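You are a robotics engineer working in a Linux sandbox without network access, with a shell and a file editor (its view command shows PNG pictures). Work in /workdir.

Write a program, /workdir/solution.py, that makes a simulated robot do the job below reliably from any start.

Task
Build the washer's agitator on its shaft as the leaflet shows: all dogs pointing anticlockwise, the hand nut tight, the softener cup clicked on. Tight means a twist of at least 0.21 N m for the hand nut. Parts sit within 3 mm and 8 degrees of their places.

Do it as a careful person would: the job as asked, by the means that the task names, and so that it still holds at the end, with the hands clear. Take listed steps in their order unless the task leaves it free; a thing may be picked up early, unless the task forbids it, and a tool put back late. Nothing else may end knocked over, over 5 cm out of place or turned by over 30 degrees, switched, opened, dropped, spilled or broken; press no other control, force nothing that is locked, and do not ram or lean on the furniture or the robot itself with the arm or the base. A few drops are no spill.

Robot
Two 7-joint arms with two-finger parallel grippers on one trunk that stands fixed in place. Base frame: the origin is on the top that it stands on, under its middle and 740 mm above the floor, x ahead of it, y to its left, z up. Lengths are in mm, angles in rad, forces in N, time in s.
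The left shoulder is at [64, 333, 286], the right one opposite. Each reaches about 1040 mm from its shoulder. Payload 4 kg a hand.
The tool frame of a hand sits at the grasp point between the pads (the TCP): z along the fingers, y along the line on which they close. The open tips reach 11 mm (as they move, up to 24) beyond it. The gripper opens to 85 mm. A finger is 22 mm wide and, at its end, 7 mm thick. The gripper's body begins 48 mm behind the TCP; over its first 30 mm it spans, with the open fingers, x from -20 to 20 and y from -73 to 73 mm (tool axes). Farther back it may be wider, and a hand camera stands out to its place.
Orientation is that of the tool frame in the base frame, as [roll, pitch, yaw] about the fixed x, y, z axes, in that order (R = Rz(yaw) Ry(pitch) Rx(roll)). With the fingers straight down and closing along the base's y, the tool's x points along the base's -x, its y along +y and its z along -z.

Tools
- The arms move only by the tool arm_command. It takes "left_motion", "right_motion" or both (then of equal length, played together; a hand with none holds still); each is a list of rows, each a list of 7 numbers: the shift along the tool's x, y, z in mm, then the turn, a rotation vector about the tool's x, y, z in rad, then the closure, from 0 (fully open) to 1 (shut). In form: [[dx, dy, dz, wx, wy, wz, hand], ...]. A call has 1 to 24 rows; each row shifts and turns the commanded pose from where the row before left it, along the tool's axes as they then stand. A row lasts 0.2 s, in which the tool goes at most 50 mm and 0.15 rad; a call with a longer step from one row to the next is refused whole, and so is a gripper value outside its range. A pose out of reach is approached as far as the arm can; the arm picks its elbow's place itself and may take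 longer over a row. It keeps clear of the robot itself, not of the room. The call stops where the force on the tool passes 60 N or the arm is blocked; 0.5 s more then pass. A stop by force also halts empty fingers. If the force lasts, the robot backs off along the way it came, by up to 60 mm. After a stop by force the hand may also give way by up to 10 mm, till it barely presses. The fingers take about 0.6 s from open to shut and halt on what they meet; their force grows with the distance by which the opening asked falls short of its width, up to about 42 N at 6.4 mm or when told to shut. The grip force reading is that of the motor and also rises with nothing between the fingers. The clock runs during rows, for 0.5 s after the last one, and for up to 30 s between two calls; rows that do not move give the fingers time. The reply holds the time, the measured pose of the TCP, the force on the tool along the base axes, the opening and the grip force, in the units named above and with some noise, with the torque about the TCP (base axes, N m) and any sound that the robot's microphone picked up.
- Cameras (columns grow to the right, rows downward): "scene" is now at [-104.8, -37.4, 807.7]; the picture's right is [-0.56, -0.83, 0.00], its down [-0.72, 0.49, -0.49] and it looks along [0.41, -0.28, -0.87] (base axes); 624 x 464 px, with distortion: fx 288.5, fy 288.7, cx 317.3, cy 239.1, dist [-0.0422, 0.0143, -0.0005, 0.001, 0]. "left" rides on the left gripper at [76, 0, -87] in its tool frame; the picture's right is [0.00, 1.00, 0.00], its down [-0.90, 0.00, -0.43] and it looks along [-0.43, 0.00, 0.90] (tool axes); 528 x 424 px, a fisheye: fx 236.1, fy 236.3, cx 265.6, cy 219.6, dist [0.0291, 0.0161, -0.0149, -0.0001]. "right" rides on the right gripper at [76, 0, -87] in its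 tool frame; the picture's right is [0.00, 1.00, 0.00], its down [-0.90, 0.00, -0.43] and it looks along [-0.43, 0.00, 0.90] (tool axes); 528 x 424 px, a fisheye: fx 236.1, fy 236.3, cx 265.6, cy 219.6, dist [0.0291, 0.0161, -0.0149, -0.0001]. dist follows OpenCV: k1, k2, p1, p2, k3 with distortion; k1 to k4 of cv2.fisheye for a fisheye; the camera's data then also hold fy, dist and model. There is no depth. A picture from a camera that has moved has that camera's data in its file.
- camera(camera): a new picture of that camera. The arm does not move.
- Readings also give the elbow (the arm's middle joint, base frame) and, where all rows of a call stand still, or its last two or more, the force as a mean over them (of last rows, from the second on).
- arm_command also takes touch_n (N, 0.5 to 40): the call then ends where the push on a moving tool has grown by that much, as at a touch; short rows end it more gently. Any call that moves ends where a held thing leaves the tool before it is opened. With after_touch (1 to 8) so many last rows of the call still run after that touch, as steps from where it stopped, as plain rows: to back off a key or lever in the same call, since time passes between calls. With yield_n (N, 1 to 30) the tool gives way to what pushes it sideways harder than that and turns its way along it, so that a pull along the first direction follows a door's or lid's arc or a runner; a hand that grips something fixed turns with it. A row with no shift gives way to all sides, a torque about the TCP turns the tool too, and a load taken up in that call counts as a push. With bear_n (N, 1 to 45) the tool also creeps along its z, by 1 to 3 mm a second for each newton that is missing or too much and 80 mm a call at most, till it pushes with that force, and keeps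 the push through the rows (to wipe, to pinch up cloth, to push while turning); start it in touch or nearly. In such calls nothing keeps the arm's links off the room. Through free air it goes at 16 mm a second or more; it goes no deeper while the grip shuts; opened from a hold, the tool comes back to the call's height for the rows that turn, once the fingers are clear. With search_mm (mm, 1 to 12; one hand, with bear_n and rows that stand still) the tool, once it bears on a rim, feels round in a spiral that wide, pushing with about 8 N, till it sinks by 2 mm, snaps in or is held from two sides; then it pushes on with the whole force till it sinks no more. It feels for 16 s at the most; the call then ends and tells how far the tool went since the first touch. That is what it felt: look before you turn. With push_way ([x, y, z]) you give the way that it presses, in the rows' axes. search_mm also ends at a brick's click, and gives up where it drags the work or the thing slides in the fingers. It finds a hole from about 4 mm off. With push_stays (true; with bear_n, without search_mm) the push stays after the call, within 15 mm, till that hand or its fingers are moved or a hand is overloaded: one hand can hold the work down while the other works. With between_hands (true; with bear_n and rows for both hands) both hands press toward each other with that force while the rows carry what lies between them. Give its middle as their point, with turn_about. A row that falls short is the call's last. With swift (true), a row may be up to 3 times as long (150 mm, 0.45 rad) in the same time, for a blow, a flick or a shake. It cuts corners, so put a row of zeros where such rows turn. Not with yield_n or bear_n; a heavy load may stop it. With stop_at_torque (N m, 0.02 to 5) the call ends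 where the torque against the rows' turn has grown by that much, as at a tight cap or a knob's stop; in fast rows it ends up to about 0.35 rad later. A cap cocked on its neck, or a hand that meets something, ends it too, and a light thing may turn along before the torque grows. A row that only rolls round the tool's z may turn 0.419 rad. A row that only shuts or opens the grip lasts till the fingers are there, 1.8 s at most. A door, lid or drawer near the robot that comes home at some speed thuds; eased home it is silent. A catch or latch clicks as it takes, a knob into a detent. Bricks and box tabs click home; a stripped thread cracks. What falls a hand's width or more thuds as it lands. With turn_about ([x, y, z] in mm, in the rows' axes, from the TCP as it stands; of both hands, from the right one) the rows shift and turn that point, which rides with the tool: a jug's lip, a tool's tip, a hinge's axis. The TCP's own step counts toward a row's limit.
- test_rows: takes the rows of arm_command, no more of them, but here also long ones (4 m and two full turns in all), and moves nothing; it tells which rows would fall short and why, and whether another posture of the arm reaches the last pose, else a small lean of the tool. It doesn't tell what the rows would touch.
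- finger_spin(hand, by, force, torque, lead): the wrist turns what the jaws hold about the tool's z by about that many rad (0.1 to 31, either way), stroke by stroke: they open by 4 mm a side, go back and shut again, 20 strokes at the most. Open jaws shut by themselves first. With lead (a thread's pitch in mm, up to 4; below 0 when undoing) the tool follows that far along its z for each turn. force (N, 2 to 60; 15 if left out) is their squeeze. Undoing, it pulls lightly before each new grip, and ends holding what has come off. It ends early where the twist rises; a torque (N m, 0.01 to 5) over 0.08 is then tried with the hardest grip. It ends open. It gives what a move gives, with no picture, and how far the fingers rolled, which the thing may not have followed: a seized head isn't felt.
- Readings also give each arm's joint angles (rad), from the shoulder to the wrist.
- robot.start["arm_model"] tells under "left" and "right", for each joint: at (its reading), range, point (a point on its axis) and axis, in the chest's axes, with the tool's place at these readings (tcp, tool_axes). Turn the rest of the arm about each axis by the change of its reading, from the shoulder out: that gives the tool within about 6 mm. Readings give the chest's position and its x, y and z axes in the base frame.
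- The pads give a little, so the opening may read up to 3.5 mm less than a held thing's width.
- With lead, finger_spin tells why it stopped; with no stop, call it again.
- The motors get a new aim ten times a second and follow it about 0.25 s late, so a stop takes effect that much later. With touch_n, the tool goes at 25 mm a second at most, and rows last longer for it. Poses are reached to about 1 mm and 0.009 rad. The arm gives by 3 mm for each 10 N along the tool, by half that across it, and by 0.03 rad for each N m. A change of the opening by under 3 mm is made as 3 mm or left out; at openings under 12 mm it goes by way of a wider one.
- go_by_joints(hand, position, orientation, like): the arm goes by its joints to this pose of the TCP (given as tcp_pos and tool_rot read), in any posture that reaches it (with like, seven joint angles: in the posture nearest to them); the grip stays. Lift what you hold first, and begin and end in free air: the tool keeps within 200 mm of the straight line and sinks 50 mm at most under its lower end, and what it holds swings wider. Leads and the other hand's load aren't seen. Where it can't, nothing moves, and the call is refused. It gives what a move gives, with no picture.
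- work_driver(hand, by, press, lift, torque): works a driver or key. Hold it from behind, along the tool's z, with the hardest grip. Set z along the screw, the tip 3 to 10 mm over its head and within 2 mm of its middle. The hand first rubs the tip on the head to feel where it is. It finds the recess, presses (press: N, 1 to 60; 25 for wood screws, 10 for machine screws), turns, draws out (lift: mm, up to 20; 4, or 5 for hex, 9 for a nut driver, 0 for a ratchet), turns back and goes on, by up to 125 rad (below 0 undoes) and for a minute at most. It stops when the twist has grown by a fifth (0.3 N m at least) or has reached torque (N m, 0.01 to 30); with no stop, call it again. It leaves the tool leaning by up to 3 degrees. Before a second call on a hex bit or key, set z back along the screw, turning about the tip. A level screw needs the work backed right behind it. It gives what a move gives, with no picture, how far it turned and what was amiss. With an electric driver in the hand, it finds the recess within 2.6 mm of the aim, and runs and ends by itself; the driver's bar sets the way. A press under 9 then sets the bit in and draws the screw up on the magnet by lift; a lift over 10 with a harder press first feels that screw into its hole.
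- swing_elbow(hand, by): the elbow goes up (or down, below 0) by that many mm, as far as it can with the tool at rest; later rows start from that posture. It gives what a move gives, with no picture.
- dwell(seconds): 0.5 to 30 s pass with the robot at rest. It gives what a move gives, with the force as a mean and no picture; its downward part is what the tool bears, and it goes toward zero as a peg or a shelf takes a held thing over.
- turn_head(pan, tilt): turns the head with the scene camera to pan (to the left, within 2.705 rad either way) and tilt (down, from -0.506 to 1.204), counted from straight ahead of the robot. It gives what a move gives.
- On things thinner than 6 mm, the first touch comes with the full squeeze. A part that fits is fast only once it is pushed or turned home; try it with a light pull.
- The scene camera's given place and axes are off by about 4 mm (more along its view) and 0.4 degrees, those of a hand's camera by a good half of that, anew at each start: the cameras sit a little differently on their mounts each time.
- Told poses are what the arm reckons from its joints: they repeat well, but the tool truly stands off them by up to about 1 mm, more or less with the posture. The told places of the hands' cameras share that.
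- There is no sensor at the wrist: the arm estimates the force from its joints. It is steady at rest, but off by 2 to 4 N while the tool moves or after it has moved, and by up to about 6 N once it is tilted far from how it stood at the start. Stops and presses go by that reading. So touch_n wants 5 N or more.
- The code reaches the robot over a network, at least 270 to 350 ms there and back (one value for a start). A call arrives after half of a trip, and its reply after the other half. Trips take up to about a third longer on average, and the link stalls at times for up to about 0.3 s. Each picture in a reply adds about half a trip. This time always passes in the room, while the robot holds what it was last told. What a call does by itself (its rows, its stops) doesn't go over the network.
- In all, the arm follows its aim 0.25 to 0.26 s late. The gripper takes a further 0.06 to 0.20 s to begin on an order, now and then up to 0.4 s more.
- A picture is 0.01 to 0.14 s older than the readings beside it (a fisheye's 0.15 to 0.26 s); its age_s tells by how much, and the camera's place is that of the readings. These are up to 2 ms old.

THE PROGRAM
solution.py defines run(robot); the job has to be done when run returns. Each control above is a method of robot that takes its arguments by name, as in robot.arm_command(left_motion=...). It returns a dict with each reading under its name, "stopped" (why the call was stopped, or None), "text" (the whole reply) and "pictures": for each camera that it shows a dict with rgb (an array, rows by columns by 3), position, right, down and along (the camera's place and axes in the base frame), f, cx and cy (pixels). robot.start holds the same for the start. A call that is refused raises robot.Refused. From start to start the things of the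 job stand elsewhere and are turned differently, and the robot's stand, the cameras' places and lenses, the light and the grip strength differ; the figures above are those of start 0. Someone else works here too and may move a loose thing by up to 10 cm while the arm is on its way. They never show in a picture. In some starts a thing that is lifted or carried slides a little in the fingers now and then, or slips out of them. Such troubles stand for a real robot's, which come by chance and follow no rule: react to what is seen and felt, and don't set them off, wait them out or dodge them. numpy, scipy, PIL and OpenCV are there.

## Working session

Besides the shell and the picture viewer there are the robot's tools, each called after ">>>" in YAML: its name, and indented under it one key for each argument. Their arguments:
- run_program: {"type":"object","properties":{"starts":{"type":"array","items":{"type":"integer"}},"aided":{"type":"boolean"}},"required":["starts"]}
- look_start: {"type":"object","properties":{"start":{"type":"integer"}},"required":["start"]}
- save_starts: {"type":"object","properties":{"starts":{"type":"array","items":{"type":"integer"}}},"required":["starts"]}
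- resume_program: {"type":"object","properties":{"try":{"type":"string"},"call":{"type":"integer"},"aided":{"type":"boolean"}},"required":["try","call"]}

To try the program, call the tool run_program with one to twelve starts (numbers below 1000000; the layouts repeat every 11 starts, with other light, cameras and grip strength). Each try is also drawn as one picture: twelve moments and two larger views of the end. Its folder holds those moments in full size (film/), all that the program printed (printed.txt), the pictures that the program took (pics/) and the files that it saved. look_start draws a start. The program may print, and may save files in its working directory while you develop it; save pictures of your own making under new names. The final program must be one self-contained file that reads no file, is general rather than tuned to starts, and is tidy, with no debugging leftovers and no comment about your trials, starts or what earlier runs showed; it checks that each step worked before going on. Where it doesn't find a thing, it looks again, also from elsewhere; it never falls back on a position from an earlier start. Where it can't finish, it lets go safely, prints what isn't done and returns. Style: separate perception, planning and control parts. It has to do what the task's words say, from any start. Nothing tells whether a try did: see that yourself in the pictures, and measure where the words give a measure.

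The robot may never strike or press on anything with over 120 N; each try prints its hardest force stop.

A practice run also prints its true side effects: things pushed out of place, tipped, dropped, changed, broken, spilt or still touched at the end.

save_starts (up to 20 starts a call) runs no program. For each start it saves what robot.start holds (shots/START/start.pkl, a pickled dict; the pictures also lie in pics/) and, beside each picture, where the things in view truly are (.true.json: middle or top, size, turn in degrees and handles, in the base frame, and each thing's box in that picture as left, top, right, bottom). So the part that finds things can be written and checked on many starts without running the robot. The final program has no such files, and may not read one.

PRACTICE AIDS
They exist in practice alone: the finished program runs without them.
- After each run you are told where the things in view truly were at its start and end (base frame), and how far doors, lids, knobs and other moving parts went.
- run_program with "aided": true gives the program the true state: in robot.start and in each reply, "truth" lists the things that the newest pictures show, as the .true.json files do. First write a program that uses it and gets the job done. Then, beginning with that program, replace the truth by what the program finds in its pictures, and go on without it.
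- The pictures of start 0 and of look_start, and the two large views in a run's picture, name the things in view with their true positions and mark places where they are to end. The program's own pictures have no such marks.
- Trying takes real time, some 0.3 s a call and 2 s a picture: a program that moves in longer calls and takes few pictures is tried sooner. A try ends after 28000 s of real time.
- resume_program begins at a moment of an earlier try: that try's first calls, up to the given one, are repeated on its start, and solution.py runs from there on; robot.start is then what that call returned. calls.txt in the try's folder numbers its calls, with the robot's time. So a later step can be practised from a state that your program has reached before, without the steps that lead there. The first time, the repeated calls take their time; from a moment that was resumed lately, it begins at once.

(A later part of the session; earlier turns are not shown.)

```bash
cd /workdir; cat src/3_perception.py
```

```text
# ======================================================================================================
# Perception
# ======================================================================================================

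TABLE_AREA = (-30, 560, -900, 600)     # x and y limits of the search for parts
MAP_STEP = 2.5
EDGE_CONTRAST = 5.0


class Lens:
    """A fisheye camera's pose and its mapping of points to pixels."""

    def __init__(self, picture, pose):
        self.picture, self.pose = picture, pose
        self.eye = pose[:3, 3]

    def project(self, points):
        picture = self.picture
        x, y, z = np.moveaxis((points - self.eye) @ self.pose[:3, :3], -1, 0)
        off_axis = np.maximum(np.hypot(x, y), 1e-9)
        angle = np.arctan2(off_axis, z)
        k, a2 = picture["dist"], np.minimum(angle, 1.2) ** 2
        scale = angle * (1 + a2 * (k[0] + a2 * (k[1] + a2 * (k[2] + a2 * k[3])))) / off_axis
        return np.stack([picture["cx"] + picture["f"] * x * scale, picture["cy"] + picture["fy"] * y * scale], -1)

    def remounted(self, change):
        return Lens(self.picture, self.pose @ pose_of(change[:3], change[3:6]))


def sample(image, pixels):
    pixels = pixels.astype(np.float32)
    return cv2.remap(image, pixels[..., 0], pixels[..., 1], cv2.INTER_LINEAR)


def table_grid(z, step=MAP_STEP):
    x, y = np.meshgrid(np.arange(*TABLE_AREA[:2], step), np.arange(*TABLE_AREA[2:], step))
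    return np.stack([x, y, np.full_like(x, z)], -1).astype(np.float32)


class View:
    """One picture, with the lens that took it and the pixels in which the hand is not in the way."""

    def __init__(self, picture, tool, mount, width, gains=None):
        self.lens, self.tool = Lens(picture, tool @ mount), tool
        raw = np.asarray(picture["rgb"], np.float32)
        self.free = np.zeros(raw.shape[:2], np.uint8)
        self.free[4:-4, 4:-4] = 1
        rows, columns = np.indices(self.free.shape)
        self.free[np.hypot(columns - picture["cx"], rows - picture["cy"]) > 1.1 * picture["f"]] = 0
        self.free &= 1 - self.covered([apply(tool, block) for block in hand_blocks(width)], 2)
        self.gains = gains
        if gains is None:
            grey = self.table_colour(raw)
            self.gains = grey.mean() / grey
        self.rgb = raw * self.gains.astype(np.float32)

    def covered(self, blocks, margin=0):
        """Mask of the pixels that show any of the convex blocks."""
        mask = np.zeros_like(self.free)
        shares = np.linspace(0, 1, 7)[:, None, None]
        for corners in blocks:
            ends = np.roll(corners, len(corners) // 2, axis=0)
            pixels = self.lens.project(corners + shares * (ends - corners)).reshape(-1, 2)
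            cv2.fillConvexPoly(mask, cv2.convexHull(pixels.round().astype(np.int32)), 1)
        return cv2.dilate(mask, np.ones((2 * margin + 1,) * 2, np.uint8))

    def table_colour(self, rgb):
        """The commonest near-grey colour where the table top lies."""
        grid = table_grid(0, 10.0)
        pixels = self.lens.project(grid[(grid[..., 0] > -100) & (grid[..., 0] < 380)])[None]
        colours = np.log(sample(rgb, pixels)[sample(self.free, pixels) > 0] + 4)
        grey = np.full(3, np.median(colours[:, 1]))
        for window in (0.2, 0.12, 0.07, 0.05):
            off = colours - grey
            near = (np.abs(off[:, ::2] - off[:, 1:2]).max(1) < window) & (np.abs(off[:, 1]) < 0.2 + 2 * window)
            if near.sum() > 20:
                grey = np.median(colours[near], 0)
        return np.exp(grey)

    def colour_maps(self):
        """How much each pixel looks like each colour, from 0 to 1."""
        logs = np.log((cv2.GaussianBlur(self.rgb, (0, 0), 0.7) + 4) / self.table_colour(self.rgb))
        light = logs[..., 1].astype(np.float32)
        red, blue = logs[..., 0] - light, logs[..., 2] - light
        warmth = red - blue
        level = np.clip(light * 80 + 128, 0, 255).astype(np.uint8)
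        around = (cv2.medianBlur(level, 2 * int(30 * 240 / max(self.lens.eye[2], 150)) + 11) - 128.0) / 80

        def rise(value, start, end):
            return np.clip((value - start) / (end - start), 0, 1).astype(np.float32)

        plain = rise(np.abs(warmth - 0.05), 0.33, 0.2) * rise(np.abs(red + blue), 0.45, 0.3)
        plate = rise(warmth, -0.12, -0.26)
        return {"orange": rise(warmth, 0.2, 0.5) * rise(red, 0.13, 0.28),
                "green": rise(-red - blue, 0.25, 0.55) * rise(red, -0.05, -0.2),
                "blue": rise(warmth, -0.3, -0.55),
                "plate": plate,
                "tan": rise(warmth, 0.08, 0.2) * rise(light, 0.0, 0.18) * rise(red, 0.3, 0.2),
                "white": plain * rise(light, 0.02, 0.25),
                "dark": plain * rise(light - np.minimum(around, 0.1), -0.08, -0.35),
                "top": np.maximum(rise(np.abs(warmth), 0.2, 0.12) * rise(np.abs(light + 0.15), 0.6, 0.4), plate)}


class Trace:
    """The edges of a shape that a view can see at a pose: their pixels and outward normals."""

    def __init__(self, view, shape, pose, lens=None, blockers=()):
        lens = lens or view.lens
        seen = shape.seen_from(apply(inverse(pose), lens.eye))
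        for solid, place in blockers:
            to_solid = inverse(place)
            seen = seen[~solid.crossed(apply(to_solid, lens.eye), apply(to_solid @ pose, shape.points[seen]))[1]]
        self.possible = max(len(seen), 1)
        if len(seen):
            seen = seen[sample(view.free, lens.project(apply(pose, shape.points[seen]))[None])[0] > 0]
        self.view, self.points, self.contrast, self.rule = view, shape.points[seen], shape.contrast[seen], shape.rule[seen]
        self.pixels = lens.project(apply(pose, self.points))
        along = lens.project(apply(pose, self.points + 0.2 * shape.tangents[seen])) - self.pixels
        outward = lens.project(apply(pose, self.points + 0.2 * shape.outward[seen])) - self.pixels
        self.along = along / np.maximum(np.linalg.norm(along, axis=1, keepdims=True), 1e-9)
        self.normals = self.along[:, ::-1] * (1, -1)
        self.normals *= np.sign((self.normals * outward).sum(1))[:, None]

    def __len__(self):
        return len(self.points)

    def steps(self, pixels, half=1.0):
        """The expected kind of contrast across each edge, at several pixels for each."""
        across = half * self.normals[:, None]
        change = sample(self.view.rgb, pixels - across) - sample(self.view.rgb, pixels + across)
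        return np.einsum("nsk,nk->ns", change, self.contrast)

    def match(self, span):
        """Each edge's distance along its normal to the step in the picture; nan where there is none."""
        if not len(self):
            return np.zeros(0)
        offsets = np.arange(-span - 0.5, span + 0.51, 0.25)
        line = self.pixels[:, None] + offsets[:, None] * self.normals[:, None]
        steps = sum(self.steps(line + k * self.along[:, None]) for k in (-0.8, 0, 0.8)) / 3
        steps = cv2.GaussianBlur(steps, (9, 1), 1.5, borderType=cv2.BORDER_REPLICATE)
        before, here, after = steps[:, :-2], steps[:, 1:-1], steps[:, 2:]
        peaks = (here >= before) & (here > after) & (here > EDGE_CONTRAST)
        best = np.argmax(peaks * here * np.exp(-0.5 * (offsets[1:-1] / span) ** 2), axis=1)
        pick = np.arange(len(best)), best
        fine = 0.125 * (after - before)[pick] / np.maximum((2 * here - before - after)[pick], 1e-6)
        return np.where(peaks[pick], offsets[best + 1] + fine, np.nan)

    def support(self, within=0.9):
        """The share of the edges that the picture shows where they should be."""
        return float((np.abs(self.match(2.0)) < within).sum() / max(len(self), 0.5 * self.possible))

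    def evidence(self):
        """The count of the edges that are found, each less for being off, less those that are not."""
        offsets = np.nan_to_num(self.match(2.0), nan=2.0)
        return float((2 * np.exp(-(offsets / 0.8) ** 2) - 0.7).sum())


def align(layout, spreads, spans=(4, 2.5, 1.5), blockers=()):
    """The parameters with which layout(parameters), a list of (view, lens, shape, pose), fits the pictures.

    spreads are the parameters' likely sizes; one of zero is held.
    """
    spreads = np.array(spreads, float)
    loose = np.flatnonzero(spreads)
    values = np.zeros(len(spreads))
    for span in spans:
        targets = []
        for view, lens, shape, pose in layout(values):
            trace = Trace(view, shape, pose, lens, blockers)
            offsets = trace.match(span)
            found = ~np.isnan(offsets)
            pixels = trace.pixels + offsets[:, None] * trace.normals
            targets.append((trace.points[found], pixels[found], trace.normals[found]))

        def misses(trial):
            return np.concatenate([((lens.project(apply(pose, points)) - pixels) * normals).sum(1)
                                   for (_, lens, _, pose), (points, pixels, normals) in zip(layout(trial), targets)])

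        miss = misses(values)
        slopes = np.stack([(misses(values + 0.01 * spreads * (np.arange(len(values)) == i)) - miss) * 100
                           for i in loose], 1)
        so_far, step = values[loose] / spreads[loose], np.zeros(len(loose))
        for scale in np.geomspace(span / 2, max(0.3, span / 6), 6):
            weighted = slopes.T / (1 + ((miss + slopes @ step) / scale) ** 2)
            step = np.linalg.solve(weighted @ slopes + np.eye(len(loose)), -weighted @ miss - so_far)
        values[loose] += step * spreads[loose]
    return values


def refine(view, shape, pose, spreads, about=None, spans=(4, 2.5, 1.5), blockers=()):
    """The pose near the given one that fits the view, and its support."""
    about = pose_of(pose[:3, 3]) if about is None else about
    change = align(lambda values: [(view, view.lens, shape, nudged(pose, values, about))], spreads, spans, blockers)
    pose = nudged(pose, change, about)
    return pose, Trace(view, shape, pose, blockers=blockers).support()


def scan(view, shape, poses, reach, blockers=()):
    """Tries each pose at level shifts up to reach; gives (score, pose) for each, the best first."""
    results = []
    for pose in poses:
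        trace = Trace(view, shape, pose, blockers=blockers)
        if len(trace) < 8:
            continue
        places = apply(pose, trace.points)
        per_mm = np.stack([view.lens.project(places + axis) - trace.pixels for axis in np.eye(3)[:2]], 1)
        count = int(np.clip(reach * np.abs(per_mm).max((1, 2)).mean() / 1.3, 2, 14))
        shifts = (np.indices((2 * count + 1,) * 2).reshape(2, -1).T - count) * reach / count
        steps = trace.steps(trace.pixels[:, None] + shifts @ per_mm, 1.5)
        scores = np.tanh(np.maximum(steps, -5) / 25).sum(0) / max(len(trace), 0.5 * trace.possible)
        results.append((float(scores.max()), shifted(pose, (*shifts[scores.argmax()], 0))))
    return sorted(results, key=lambda result: -result[0])


def yaw_choices(part):
    return {0: [0.0], 4: np.arange(10) * TURN / 40, 1: np.arange(24) * TURN / 24}[part.symmetry]


def level_spreads(part, shift):
    return shift, shift, 0, 0, 0, 0.2 if part.symmetry else 0


def locate(view, part, middle, reach):
    """The part standing on the table with its middle within reach of the given place, or None."""
    poses = [upright(*middle[:2], 0, yaw) @ pose_of(-part.middle * (1, 1, 0)) for yaw in yaw_choices(part)]
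    things = [Thing(part, *refine(view, part.shape, pose, level_spreads(part, 5), spans=(3, 2, 1.5)))
              for _, pose in scan(view, part.shape, poses, reach)[:2]]
    return max(things, key=lambda thing: thing.merit, default=None)


def spots(view, colour, ground, usable, spot, count):
    """Places on the table where a spot of the colour lies on bare top, the clearest first."""
    inner, outer, z = spot
    grid = table_grid(z, MAP_STEP * (2 if outer > 45 else 1))
    step = grid[0, 1, 0] - grid[0, 0, 0]
    pixels = view.lens.project(grid)
    sight = view.lens.eye - grid
    usable = sample(usable.astype(np.float32), pixels) * (sight[..., 2] > 0.55 * np.linalg.norm(sight, axis=-1))
    size = int((1.3 * outer + 18) / step)
    distance = np.hypot(*(np.indices((2 * size + 1,) * 2) - size)) * step
    inside, outside = (distance >= inner) & (distance <= outer), (distance > 1.15 * outer + 8) & (distance < size * step)
    outside |= distance < inner - 10

    def mean(image, where):
        kernel = where.astype(np.float32) / where.sum()
        return cv2.filter2D(image * usable, -1, kernel) / np.maximum(cv2.filter2D(usable, -1, kernel), 0.6)

    colour = sample(colour, pixels)
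    score = (mean(colour, inside) - mean(colour, outside)) * (mean(sample(ground, pixels), outside) > 0.25)
    found = []
    while len(found) < count and score.max() > 0.22:
        row, column = np.unravel_index(score.argmax(), score.shape)
        found.append(grid[row, column].astype(float))
        cv2.circle(score, (int(column), int(row)), int(max(outer, 18) / step), 0, -1)
    return found


def colour_share(view, colour, thing):
    """How much of the colour the picture has just inside the thing's outline."""
    trace = Trace(view, thing.part.shape, thing.pose)
    inside = (trace.pixels - trace.normals)[trace.contrast @ thing.part.shape.contrast[0] > 0.9]
    return float(sample(colour, inside[None]).mean()) if len(inside) else 0.0


def find_parts(view, wanted, known_blocks):
    """The loose parts of the wanted kinds that the view shows; known_blocks are left out of the search."""
    maps = view.colour_maps()
    usable = view.free & (1 - view.covered(known_blocks, 1))
    found = []
    for part in sorted(set(wanted), key=lambda part: -part.height * part.radius):
        count, mine = wanted.count(part), []
        for middle in spots(view, maps[part.colour], maps["top"], usable, part.spot, count + 4):
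            thing = locate(view, part, middle, 6 + 0.3 * part.height)
            if thing and thing.merit > part.least_merit and colour_share(view, maps[part.colour], thing) > 0.3:
                mine.append(thing)
        for thing in sorted(mine, key=lambda thing: -thing.merit):
            if count and not any(thing.overlaps(other) for other in found):
                found.append(thing)
                usable = usable & (1 - view.covered(thing.blocks()))
                count -= 1
    return found


def find_plate(view):
    """The pose of the plate under the shaft and its support, or None."""
    maps = view.colour_maps()
    results = []
    for middle in spots(view, maps["plate"], maps["top"], view.free, (0, PLATE_HALF, PLATE_TOP), 2):
        poses = [upright(*middle[:2], 0, yaw) for yaw in np.arange(-45, 45, 3) * DEG]
        for _, pose in scan(view, PLATE, poses, 30)[:1]:
            results.append(refine(view, PLATE, pose, (8, 8, 0, 0, 0, 0.05), spans=(6, 4, 2)))
    return max(results, key=lambda result: result[1], default=None)


def calibrate(views, plate):
    """From views of the plate and down the shaft: the camera's error on its mount and the shaft's pose."""
    plate_about = pose_of(plate[:3, 3])

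    def layout(values, with_shaft):
        place = nudged(plate, (*values[6:8], 0, 0, 0, values[8]), plate_about)
        items = [(view, view.lens.remounted(values), PLATE, place) for view in views]
        return items + [(view, lens, SHAFT, shifted(place, (*values[9:11], 0))) for view, lens, _, _ in items
                        if with_shaft and apart(lens.pose, place) < 90]

    spreads = (3, 3, 4, 0.006, 0.006, 0.006, 5, 5, 0.02)
    rough = np.r_[align(lambda values: layout(values, False), spreads, (6, 4, 2.5)), 0, 0]
    values = rough + align(lambda values: layout(rough + values, True), (*spreads, 1.5, 1.5), (3, 2, 1.5))
    items = layout(values, True)
    support = np.median([Trace(view, shape, pose, lens).support() for view, lens, shape, pose in items])
    return pose_of(values[:3], values[3:6]), items[-1][3], float(support)


def fit_on_table(view, thing, reach):
    """A closer fit of a part that should stand near where it was seen, or None if it does not."""
    part = thing.part
    fits = [Thing(part, *refine(view, part.shape, thing.pose, level_spreads(part, 3)))]
    if fits[0].merit < 0.85:
        fits.append(locate(view, part, thing.middle, reach))
    best = max(filter(None, fits), key=lambda fit: fit.merit)
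    return best if best.merit > 0.5 else None


def fit_in_hand(view, part, grip):
    """The grip of a held part that has plainly slid down or turned between the pads, or else None."""
    held = view.tool @ grip
    spreads = 0.4, 0.4, 2, 0, 0, 0.12 if part.symmetry else 0
    fits = [refine(view, part.shape, raised(held, -drop), spreads, spans=(3, 2, 1.5)) for drop in range(0, 13, 3)]
    pose, support = max(fits, key=lambda fit: fit[1])
    moved = held[2, 3] - pose[2, 3] > 2.5 or np.linalg.norm(turn_between(held, pose)) > 3 * DEG
    if moved and support > max(0.45, Trace(view, part.shape, held).support() + 0.1):
        return inverse(view.tool) @ pose
    return None


def fit_on_shaft(view, part, seats, mounted):
    """The part as it sits at one of its seats or has stuck above it, or None."""
    blockers = [(solid, thing.pose) for thing in mounted if thing.part is not AUGER
                for solid in thing.part.shape.solids]
    turns = np.arange(-45, 45, 10) * DEG if part.symmetry else [0]
    poses = [seat @ upright(0, 0, height, turn) for seat in seats for turn in turns
             for height in np.arange(0, part.entry - part.seat + 3, 3.0)]
    spreads = 0.7, 0.7, 2, 0, 0, 0.1 if part.symmetry else 0
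    shape = part.face or part.shape
    fits = [Thing(part, *refine(view, shape, pose, spreads, spans=(3, 2, 1.5), blockers=blockers))
            for pose in [*seats, *(pose for _, pose in scan(view, shape, poses, 1.0, blockers)[:3])]]
    colour = view.colour_maps()[part.colour]
    fits = [fit for fit in fits if fit.merit > 0.55 and colour_share(view, colour, fit) > 0.12]
    return max(fits, key=lambda fit: fit.merit - 0.002 * fit.pose[2, 3], default=None)


def colour_heart(views, part, place, known):
    """The point near a place that has the part's colour in all views and is in no known thing, or None."""
    step = max(4.0, part.radius / 5)
    across, heights = np.arange(-70, 71, step), np.arange(0, SHAFT_TOP, step)
    grid = np.stack(np.meshgrid(place[0] + across, place[1] + across, heights, indexing="ij"), -1)
    points = grid.reshape(len(across), -1, 3)
    colour = np.min([sample(view.colour_maps()[part.colour] * view.free, view.lens.project(points))
                     for view in views], 0).ravel()
    for thing in known:
        for solid in thing.part.bulk if thing.part.colour == part.colour else ():
            colour[solid.gaps(apply(inverse(thing.pose), points.reshape(-1, 3))) < 8] = 0
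    colour = ndimage.gaussian_filter(colour.reshape(grid.shape[:3]), 0.4 * part.radius / step, mode="constant")
    return grid[np.unravel_index(colour.argmax(), colour.shape)] if colour.max() > 0.04 else None


def meeting_point(eyes, points):
    """The point nearest to the lines from each eye through its point."""
    ways = [(point - eye) / np.linalg.norm(point - eye) for eye, point in zip(eyes, points)]
    across = [1.001 * np.eye(3) - np.outer(way, way) for way in ways]
    return np.linalg.solve(sum(across), sum(each @ point for each, point in zip(across, points)))


def find_fallen(views, part, place, known):
    """The part near a place, whichever way up it lies, or None."""
    heart = colour_heart(views, part, place, known)
    if heart is None:
        return None
    guesses = []
    for tip in np.arange(0, 360 if part is DOG else 181, 30) * DEG:
        for yaw in np.arange(0, 360, 15) * DEG if part.symmetry or abs(math.sin(tip)) > 0.1 else [0]:
            pose = upright(*heart, yaw) @ pose_of(rotvec=(0, tip, 0)) @ pose_of(-part.middle)
            found = [(view.lens.eye, *best) for view in views
                     for best in scan(view, part.shape, [pose], 4 + 0.3 * part.radius)]
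            if len(found) > 1:
                eyes, scores, poses = zip(*found)
                middle = meeting_point(eyes, [apply(each, part.middle) for each in poses])
                guesses.append((sum(scores), shifted(pose, middle - heart)))
    fits = []
    for _, pose in sorted(guesses, key=lambda guess: -guess[0])[:24]:
        about = pose @ pose_of(part.middle)
        change = align(lambda values: [(view, view.lens, part.shape, nudged(pose, values, about)) for view in views],
                       (3, 3, 3, 0.2, 0.2, 0.2 if part.symmetry else 0), (3, 2, 1.5))
        pose = nudged(pose, change, about)
        traces = [Trace(view, part.shape, pose) for view in views]
        thing = Thing(part, pose, float(np.median([trace.support() for trace in traces])))
        if thing.bottom > -5:
            fits.append((sum(trace.evidence() for trace in traces), thing))
    FITS[:] = sorted(fits, key=lambda fit: -fit[0])
    return max(fits, key=lambda fit: fit[0], default=(0, None))[1]


FITS = []


class Bench:
    """What is known of the table: the shaft, the loose parts and the mounted ones."""

    def __init__(self):
        self.shaft = None
        self.loose, self.mounted = [], []
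        self.places_seen = []

    @property
    def due(self):
        return list(LEAFLET_ORDER[len(self.mounted):])

    @property
    def missing(self):
        found = [thing.part for thing in self.loose]
        return [part for part in set(self.due) if found.count(part) < self.due.count(part)]

    @property
    def table(self):
        """Points that are known to lie on the table."""
        return np.vstack([apply(self.shaft, PLATE.points), *self.places_seen])

    def pins(self):
        return [self.shaft @ upright(0, 0, 0, k * TURN / 4) @ pose_of((PIN_CIRCLE, 0, 0)) for k in range(4)]

    def free_pins(self):
        return [pin for pin in self.pins() if all(apart(pin, thing.pose) > 10 for thing in self.mounted)]

    def forget(self, thing):
        self.loose = [other for other in self.loose if other is not thing]

    def standing_blocks(self):
        blocks = ROBOT_BLOCKS + [apply(self.shaft, cylinder(9, 0, SHAFT_TOP, 8).corners)]
        return blocks + [block for thing in self.mounted for block in thing.blocks()]

    def blocks(self, but=None):
        plate = apply(self.shaft, Prism(square(PLATE_HALF), 0, PLATE_TOP).corners)
        loose = [block for thing in self.loose if thing is not but for block in thing.blocks()]
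        return self.standing_blocks() + [plate] + loose

    def in_sight(self, view, thing):
        """Whether nothing known stands between the camera and the thing's place."""
        trace = Trace(view, thing.part.shape, thing.pose)
        if len(trace) < 0.7 * trace.possible:
            return False
        hidden = view.covered([block for block in self.blocks(but=thing) if block[:, 2].max() > PLATE_TOP])
        return sample(hidden, trace.pixels[None]).mean() < 0.3

    def update(self, view):
        """Takes in the loose parts that the view shows and forgets those that have gone."""
        sightings = find_parts(view, self.due, self.standing_blocks())
        for thing in [thing for thing in self.loose if self.in_sight(view, thing)]:
            fit = fit_on_table(view, thing, 10)
            if fit is None:
                self.loose.remove(thing)
            elif fit.merit > thing.part.least_merit:
                sightings.append(fit)
        for thing in sightings:
            thing.seen_from = float(np.linalg.norm(thing.middle - view.lens.eye))
            rivals = [other for other in self.loose if thing.overlaps(other)]
            if all(thing.credit > other.credit for other in rivals):
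                self.loose = [other for other in self.loose if other not in rivals] + [thing]
                self.places_seen += [thing.middle] * (thing.merit > 0.8)
```

```bash
cd /workdir; cat src/4_planning.py
```

```text
# ======================================================================================================
# Planning
# ======================================================================================================

BUILDER, HELPER = "right", "left"       # the one arm mounts every part; the other fetches what it can't reach
TRAVEL_HEIGHTS = (320.0, 260.0, 200.0)  # of an empty hand on its way; the highest that is in reach
CARRY_HEIGHT, CARRY_MARGIN = 35.0, 15.0  # a load's least distance from the table and from things on it
SWING_RADIUS = 245.0                    # the least distance from the arm's foot at which the hand swings round it
LOOK_HEIGHT = 100.0                     # of the hand over its grasp when it takes the last look
STEEPEST_LEANS = -67 * DEG, 30 * DEG    # beyond them the hand's collar or its camera meets the table
LOWEST_UPPER_ARM = 1.27                 # from upright; any lower, it would meet the agitator
LEAST_CLEARANCE, GOOD_CLEARANCE = 1.2, 8.0
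HEIGHT_TOLERANCE, DOG_TOLERANCE = 3.5, 3.5 * DEG


class Linkage:
    """An arm's joints. Its plain posture has the elbow up, in the upright plane through shoulder and wrist."""

    def __init__(self, start, side):
        model = start["arm_model"][side]
        chest = pose_from_axes(start["chest position"], start["chest axes"])
        self.zero, self.limits = np.array(model["at"]), np.array(model["range"])
        self.points, self.axes = apply(chest, model["point"]), np.array(model["axis"]) @ chest[:3, :3].T
        self.tool = chest @ pose_from_axes(model["tcp"], model["tool_axes"])
        self.foot = self.points[0] * (1, 1, 0)

    def bearing(self, position):
        return math.atan2(position[1] - self.foot[1], position[0] - self.foot[0])

    def forward(self, angles):
        """The tool's pose and how it changes with each joint."""
        chain, points, axes = np.eye(4), [], []
        for point, axis, turn in zip(self.points, self.axes, angles - self.zero):
            points.append(apply(chain, point))
            axes.append(chain[:3, :3] @ axis)
            chain = chain @ pose_of(point, axis * turn) @ pose_of(-point)
        tool = chain @ self.tool
        return tool, np.hstack([np.cross(axes, tool[:3, 3] - points) / 300, axes]).T

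    def posture(self, pose):
        """The joint angles of the plain posture for a tool pose, or None if it is out of reach."""
        sense, bearing = np.sign(self.axes[0, 2]), self.bearing(apply(pose, (0, 0, -WRIST)))
        arm_shape = (1.1, 0, 2.2, 0, -1.2) if lean_of(pose) < -0.7 else (0.3, 0, 1.6, 0, 1.25)
        angles = np.array([sense * bearing, *arm_shape, sense * wrap(yaw_of(pose) - bearing)])
        for _ in range(25):
            tool, slopes = self.forward(angles)
            miss = np.r_[(pose[:3, 3] - tool[:3, 3]) / 300, tool[:3, :3] @ turn_between(tool, pose)]
            if np.linalg.norm(miss) < 1e-3:
                inside = (angles > self.limits[:, 0] + 0.06) & (angles < self.limits[:, 1] - 0.06)
                return angles if inside.all() and angles[1] < LOWEST_UPPER_ARM and angles[3] > 0.3 else None
            slopes[:, 2] = 0
            step = slopes.T @ np.linalg.solve(slopes @ slopes.T + 1e-4 * np.eye(6), miss)
            angles = angles + step * min(1.0, 0.4 / np.abs(step).max())
        return None

    def overhead(self, pose):
        """The pose over the given one to which an empty hand travels, or None."""
        poses = (raised(pose, height - pose[2, 3]) for height in TRAVEL_HEIGHTS)
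        return next((pose for pose in poses if self.posture(pose) is not None), None)


@functools.lru_cache(maxsize=None)
def hand_points(width):
    """Points on the outside of the fingers, the palm, the camera and the wrist, in the tool frame."""
    blocks = hand_blocks(width) + [Prism(rectangle(40, 100, -24, 24), -125, -68).corners,
                                   cylinder(52, -130, -80, 12).corners, cylinder(50, -WRIST - 50, -130, 8).corners]
    points = [corners[:, None] + share * (corners - corners[:, None]) for corners in blocks for share in (0.25, 0.5)]
    return np.unique(np.vstack([each.reshape(-1, 3) for each in points]).round(1), axis=0)


class Obstacle:
    """The upright convex column in which a block stands."""

    def __init__(self, corners):
        self.outline = cv2.convexHull(corners[:, :2].astype(np.float32))[:, 0].astype(float)
        self.walls = side_normals(self.outline)[:, :2]
        self.offsets = (self.walls * self.outline).sum(1)
        self.top = corners[:, 2].max()

    def level_gaps(self, points):
        return (points[:, :2] @ self.walls.T - self.offsets).max(1)

    def gaps(self, points):
        return np.maximum(self.level_gaps(points), points[:, 2] - self.top)


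def clearance(points, obstacles):
    return min(float(obstacle.gaps(points).min()) for obstacle in obstacles)


@dataclass(eq=False)
class Grasp:
    thing: Thing
    side: str
    tool: np.ndarray
    width: float
    opening: float
    cost: float
    for_mounting: bool      # or else only to set the part down in a better place

    def like(self, other):
        return (self.side == other.side and np.linalg.norm(self.tool[:3, 3] - other.tool[:3, 3]) < 5
                and np.linalg.norm(turn_between(self.tool, other.tool)) < 0.3)


def mounting_holds(thing):
    """(tool pose, width, cost) for the ways to hold an upright part so that it can go on the shaft."""
    part = thing.part
    headings = yaw_of(thing.pose) + np.array([90, 270]) * DEG if part is DOG else np.arange(0, 360, 15) * DEG
    for heading, (rank, tips), across in itertools.product(headings, enumerate(part.tips), {part.rim, -part.rim}):
        tool = tool_down(thing.pose[:3, 3] + UP * tips, heading) @ pose_of((0, across, -finger_reach(part.width)))
        yield tool, part.width, 4 * rank


def righting_lean(grip):
    """The lean of the hand that brings a held part nearest to upright, and the tilt that is then left."""
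    lean = wrap(math.atan2(-grip[0, 2], -grip[2, 2]) + 110 * DEG) - 110 * DEG
    limited = float(np.clip(lean, *STEEPEST_LEANS))
    return limited, abs(lean - limited)


def pinch_headings(thing, pinch):
    """The headings in which the pads close level on a pinch."""
    if pinch.line is None and abs(thing.pose[2, 2]) > math.cos(12 * DEG):
        return np.arange(0, 360, 30) * DEG
    line = np.cross(thing.pose[:3, 2], UP) if pinch.line is None else thing.pose[:3, :3] @ pinch.line
    return math.atan2(line[1], line[0]) + np.array([90, 270] if abs(line[2]) < 0.6 else []) * DEG


def moving_holds(thing):
    """(tool pose, width, cost) for the ways to hold a part, however it lies, so as to set it down upright."""
    part, bottom = thing.part, thing.bottom
    for pinch in part.pinches:
        point, reach = apply(thing.pose, pinch.point), finger_reach(pinch.width)
        hand = hand_points(pinch.width + 4)
        fingers = hand[hand[:, 2] > -20]
        for heading, lean, slide, across, deepest in itertools.product(
                pinch_headings(thing, pinch), np.array([0, 10, 20, 30, -20, -35]) * DEG, (0, 4, 8, -4, -8),
                {part.rim, -part.rim}, (8, 3)):
            tool = tool_down(point, heading, lean) @ pose_of((slide, across, deepest - reach))
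            depth = deepest - max(bottom + 0.8 - apply(tool, fingers)[:, 2].min(), 0) / math.cos(lean)
            tool = tool @ pose_of((0, 0, depth - deepest))
            grip = inverse(tool) @ thing.pose
            inner = apply(inverse(grip), fingers)
            if depth < 1 or (not part.rim and any(solid.gaps(inner).min() < 0.3 for solid in part.shape.solids)):
                continue
            last_lean, tilt = righting_lean(grip)
            last = tool_down((0, 0, 0), 0, last_lean)
            put = Thing(part, last @ grip)
            fall = put.middle[2] - min(put.bottom, apply(last, hand)[:, 2].min())
            yield tool, pinch.width, 30 * max(tilt - 0.25, 0) + 10 * abs(lean) + 0.3 * abs(slide) + 1.5 * fall - depth


def plan_grasps(thing, obstacles, linkages, mountable):
    """The grasps of a part that are clear and in reach, the best first."""
    obstacles = [obstacle for obstacle in obstacles if obstacle.level_gaps(thing.middle[None])[0] < 300]
    for holds in (mounting_holds, moving_holds) if thing.standing else (moving_holds,):
        grasps, sides = [], (BUILDER,) if holds is mounting_holds else (BUILDER, HELPER)
        for tool, width, cost in holds(thing):
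            direct = holds is mounting_holds and mountable(inverse(tool) @ thing.pose)
            for slack, opening in enumerate((min(width + thing.part.opening - thing.part.width, 85), width + 7)):
                gap = clearance(apply(tool, hand_points(opening)), obstacles)
                for side in sides if gap > LEAST_CLEARANCE else ():
                    twist = abs(wrap(yaw_of(tool) - linkages[side].bearing(tool[:3, 3])))
                    extra = 2 * slack + twist + 1.5 * max(GOOD_CLEARANCE - gap, 0) + 8 * (side == HELPER)
                    grasps.append(Grasp(thing, side, tool, width, opening, cost + extra + 50 * (not direct), direct))
        for grasp in sorted(grasps, key=lambda grasp: grasp.cost):
            linkage = linkages[grasp.side]
            if linkage.posture(grasp.tool) is not None and linkage.overhead(grasp.tool) is not None:
                yield grasp


def plan_stands(place, obstacles, linkage):
    """Three poses of the open hand from which the camera sees a place closely and from different sides."""
    stands = []
    for height, back in ((130, 0), (130, 70), (200, 0), (200, 100), (280, 0), (280, 150)):
        for twist in np.array([0, 70, -70, 35, -35, 105, -105, 140, -140]) * DEG:
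            heading = linkage.bearing(place) + twist
            tool = tool_down((*place[:2], height) - back * direction(heading), heading)
            eye = apply(tool, CAMERA_PLACE)
            sight = eye + np.linspace(0, 0.8, 9)[:, None] * (place - eye)
            if (all(np.hypot(*(eye - apply(other, CAMERA_PLACE))[:2]) > 80 for other in stands) and len(stands) < 3
                    and clearance(apply(tool, hand_points(85)), obstacles) > 20 and clearance(sight, obstacles) > 0
                    and linkage.posture(tool) is not None and linkage.overhead(tool) is not None):
                stands.append(tool)
    return stands


def seat_choices(part, shaft, pins):
    """The poses that the part may have in the agitator, about the shaft's or a free pin's pose."""
    if part is DOG:
        return [raised(pin, part.seat) for pin in pins]
    count = part.symmetry or 72
    return [shaft @ upright(0, 0, part.seat, k * TURN / count) for k in range(count)]


def plan_seat(grip, seats, linkage):
    """The seat that a part held with the grip reaches with the wrist least twisted, or None."""
    def twist(seat):
        return abs(wrap(yaw_of(seat @ inverse(grip)) - linkage.bearing(seat[:3, 3])))

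    seat = min(seats, key=twist)
    return seat if twist(seat) < 135 * DEG else None


def nearest_seat(thing, seats):
    """The seat that a part on the shaft is to go to, turned like the part as far as its symmetry allows."""
    seat = min(seats, key=lambda seat: apart(seat, thing.pose))
    turn = wrap(yaw_of(thing.pose) - yaw_of(seat))
    return seat @ upright(0, 0, 0, turn - (wrap(turn, TURN / thing.part.symmetry) if thing.part.symmetry else 0))


def is_seated(thing, seat):
    swung = thing.part is DOG and abs(wrap(yaw_of(thing.pose) - yaw_of(seat))) > DOG_TOLERANCE
    return not swung and thing.pose[2, 3] - seat[2, 3] < HEIGHT_TOLERANCE


def plan_regrasp(thing, linkage):
    """The grasp in which to take hold of a part on the shaft."""
    bearing = linkage.bearing(thing.pose[:3, 3])
    tool, width, _ = min(mounting_holds(thing), key=lambda hold: hold[2] + abs(wrap(yaw_of(hold[0]) - bearing)))
    return Grasp(thing, BUILDER, tool, width, width + (5 if thing.part is DOG else 10), 0, True)


def staging_pose(tool, linkage):
    """Where to begin the way in to a pose over the shaft: straight out from the shoulder."""
    offset = (tool[:3, 3] - linkage.foot) * (1, 1, 0)
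    return shifted(tool, offset * max(SWING_RADIUS / np.linalg.norm(offset) - 1, 0))


def swing(start, goal, linkage, bulge):
    """Tool poses on an arc round the arm's foot; the way to a goal near the foot ends straight inward."""
    end = staging_pose(goal, linkage)
    bearings = [linkage.bearing(pose[:3, 3]) for pose in (start, end)]
    radii = [apart(pose, pose_of(linkage.foot)) for pose in (start, end)]
    twists = [wrap(yaw_of(pose) - bearing) for pose, bearing in zip((start, end), bearings)]
    sweep = bearings[1] - bearings[0]
    turn = sweep + twists[1] - twists[0]
    tipping = turn_between(upright(0, 0, 0, turn) @ start, end)
    length = math.hypot(sweep * max(radii), radii[1] - radii[0]) + abs(bulge)
    count = math.ceil(max(length / 20, abs(turn) / 0.13, np.linalg.norm(tipping) / 0.1, 1))
    poses = []
    for share in np.linspace(0, 1, count + 1):
        radius = np.interp(share, (0, 1), radii) + bulge * math.sin(math.pi * share)
        pose = upright(0, 0, 0, share * turn) @ start @ pose_of(rotvec=share * tipping)
        pose[:3, 3] = linkage.foot + max(radius, min(*radii, SWING_RADIUS)) * direction(bearings[0] + share * sweep)
        poses.append(pose)
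    return poses + steps_between(raised(end, -end[2, 3]), raised(goal, -goal[2, 3]), 20)


def plan_carry(start, goal, points, obstacles, proven_table, linkage):
    """A way from over start to over goal for the points of hand and load: low, and over the table.

    What is too tall to pass over can only be avoided.
    """
    low = [obstacle for obstacle in obstacles if obstacle.top < TRAVEL_HEIGHTS[0]]
    tall = [obstacle for obstacle in obstacles if obstacle not in low]
    ways = []
    for bulge in (0, -120, -60, 60, 120):
        poses, heights = swing(start, goal, linkage, bulge), []
        for pose in poses:
            placed = apply(pose, points)
            floors = [(obstacle.level_gaps(placed) < CARRY_MARGIN) * (obstacle.top + CARRY_MARGIN) for obstacle in low]
            heights.append((np.maximum(np.max(floors, 0), CARRY_HEIGHT) - placed[:, 2]).max())
        heights = [max(heights[max(i - 1, 0):i + 2]) for i in range(len(poses))]
        poses = [raised(pose, height) for pose, height in zip(poses, heights)]
        places = np.array([pose[:3, 3] for pose in poses])
        hazard = places[:, 2] + 3 * np.maximum(proven_table.level_gaps(places) + 30, 0)
        hazard += [200 * max(10 - clearance(apply(pose, points), tall), 0) for pose in poses]
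        ways.append((hazard[1:] @ np.linalg.norm(np.diff(places, axis=0), axis=1), poses))
    ways = [poses for _, poses in sorted(ways, key=lambda way: way[0])]
    return next((poses for poses in ways if all(linkage.posture(pose) is not None for pose in poses[::4])), ways[0])


def free_places(radius, obstacles, proven_table, linkages):
    """Places to set a part down at, clear of everything and in the builder's reach, the best first."""
    places = table_grid(0, 20.0).reshape(-1, 3).astype(float)
    gaps = np.min([obstacle.gaps(places) for obstacle in obstacles], 0) - radius
    inside = -proven_table.level_gaps(places) - 0.5 * radius
    reach = np.linalg.norm(places - linkages[BUILDER].foot, axis=1)
    good = (inside > 0) & (gaps > 12) & (reach > 280) & (reach < 640) & (places[:, 0] > 150)
    worth = np.minimum(gaps, 70) + np.minimum(inside, 70) - 0.02 * reach
    return places[good][np.argsort(-worth[good])]


def plan_set_down(part, grip, lean, places, obstacles, linkage):
    """The tool pose in which a hand that leans so puts a held part on one of the places, or None."""
    level = tool_down((0, 0, 0), 0, lean)
    put = Thing(part, level @ grip)
    level = shifted(level, (*-put.middle[:2], -put.bottom))
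    twists = (0, 0.5, -0.5, 0.9, -0.9) if abs(lean) > 0.6 else (1, 0)
    for place, twist in itertools.product(places, twists):
        tool = upright(*place, linkage.bearing(place) + twist) @ level
        if (apart(tool @ pose_of((0, 0, -WRIST)), pose_of(linkage.foot)) > 270
                and clearance(apply(tool, hand_points(51)), obstacles) > 12
                and all(linkage.posture(raised(tool, height)) is not None for height in (100, 0))):
            return tool
    return None
```

```bash
cd /workdir; cat src/5_control.py
```

```text
# ======================================================================================================
# Control
# ======================================================================================================

TOUCH = 8.0
OPENINGS = (0, 8.9, 12.9, 17, 34.4, 51.1, 68.5, 85), (1, 0.9, 0.85, 0.8, 0.6, 0.4, 0.2, 0)


class Setback(Exception):
    """A step did not work; it may be tried again."""


class Arm:
    """One arm with its gripper and camera."""

    def __init__(self, robot, side):
        self.robot, self.side, self.reading = robot, side, robot.start
        self.linkage = Linkage(robot.start, side)
        self.aim = self.pose
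        self.closure = float(np.interp(self.width, *OPENINGS))
        picture = robot.start["pictures"][side]
        camera = pose_from_axes(picture["position"], [picture[axis] for axis in ("right", "down", "along")])
        self.mount, self.gains = inverse(self.pose) @ camera, None

    @property
    def pose(self):
        return pose_of(self.reading[f"{self.side}_tcp_pos"],
                       Rotation.from_euler("xyz", self.reading[f"{self.side}_tool_rot"]).as_rotvec())

    @property
    def width(self):
        return self.reading[f"{self.side}_grip_width"]

    @property
    def force(self):
        return np.array(self.reading[f"{self.side}_contact_force"])

    def send(self, rows, **options):
        rows = [[*map(float, row), self.closure] for row in rows]
        self.reading = self.robot.arm_command(**{f"{self.side}_motion": rows}, **options)
        trace(self, options)
        return not self.reading["stopped"]

    def follow(self, path, step, **options):
        """Goes through the poses in straight lines; tells whether it got to the last without a stop."""
        poses = [self.aim]
        for target in path:
            poses += steps_between(poses[-1], target, step)
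        rows = [[*(inverse(a) @ b)[:3, 3], *turn_between(a, b)] for a, b in zip(poses, poses[1:])]
        if all(self.send(rows[i:i + 24], **options) for i in range(0, len(rows), 24)):
            self.aim = path[-1]
            return np.linalg.norm(self.pose[:3, 3] - self.aim[:3, 3]) < 8
        self.aim = self.pose
        if "left the tool" in self.reading["stopped"]:
            raise Setback("the part slipped out of the fingers")
        if "row's line" in self.reading["text"]:
            line = [pose for a, b in zip(poses, poses[1:]) for pose in steps_between(a, b, 0.2)]
            self.aim = min(line, key=lambda pose: np.linalg.norm(pose[:3, 3] - self.pose[:3, 3]))
        return False

    def move(self, target, step=45.0, **options):
        return self.follow([target], step, **options)

    def go(self, target, step=45.0):
        if not self.move(target, step):
            raise Setback("the arm did not get where it was sent")

    def lower(self, depth, step=4.0, touch=TOUCH):
        """Goes straight down till it touches; tells whether the way was free."""
        return self.move(raised(self.aim, -depth), step, touch_n=touch)

    def rise_to(self, height, step=45.0):
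        return self.move(raised(self.aim, max(height - self.aim[2, 3], 0)), step)

    def settle(self, target, point=(0, 0, 0), within=0.35):
        """In free air: brings a point that rides with the tool to where the target pose would have it."""
        for _ in range(6):
            miss = apply(target, point) - apply(self.pose, point)
            if np.hypot(*miss[:2]) < within and abs(miss[2]) < 2 * within:
                return
            if np.linalg.norm(miss) > 6 or np.linalg.norm(self.force) > 14:
                raise Setback("something is in the hand's way")
            self.go(shifted(self.aim, 0.8 * miss))

    def travel(self, target):
        """Goes by the joints to the target, in the plain posture."""
        posture = self.linkage.posture(target)
        if posture is None:
            raise Setback("a pose is out of reach")
        try:
            self.reading = self.robot.go_by_joints(
                hand=self.side, position=target[:3, 3].tolist(), like=posture.tolist(),
                orientation=Rotation.from_matrix(target[:3, :3]).as_euler("xyz").tolist())
        except self.robot.Refused as refusal:
            raise Setback(f"a pose was refused: {refusal}") from refusal
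        trace(self, "joints")
        self.aim = self.pose if self.reading["stopped"] else target
        if self.reading["stopped"]:
            raise Setback("the arm was stopped on its way")

    def set_opening(self, width):
        self.closure = float(np.interp(width, *OPENINGS))
        self.send([np.zeros(6)] * 2)

    def press(self, force, seconds, **options):
        """Pushes along the fingers with a steady force."""
        self.send([np.zeros(6)] * round(seconds / 0.2), bear_n=force, **options)
        self.aim = shifted(self.aim, self.pose[:3, 3] - self.aim[:3, 3])

    def spin(self, angle, torque):
        """Screws down what is between the fingers; gives how far they rolled and whether the torque was reached."""
        self.reading = self.robot.finger_spin(hand=self.side, by=angle, force=20, torque=torque, lead=THREAD_PITCH)
        trace(self, "spin")
        self.aim, self.closure = self.pose, float(np.interp(self.width, *OPENINGS))
        return self.reading["fingers rolled"], "torque" in (self.reading["stopped"] or "")

    def look(self):
        self.reading = self.robot.dwell(seconds=0.5)
        picture = self.robot.camera(camera=self.side)["pictures"][self.side]
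        view = View(picture, self.pose, self.mount, self.width, self.gains)
        trace_look(self, view)
        self.gains = view.gains
        return view
```

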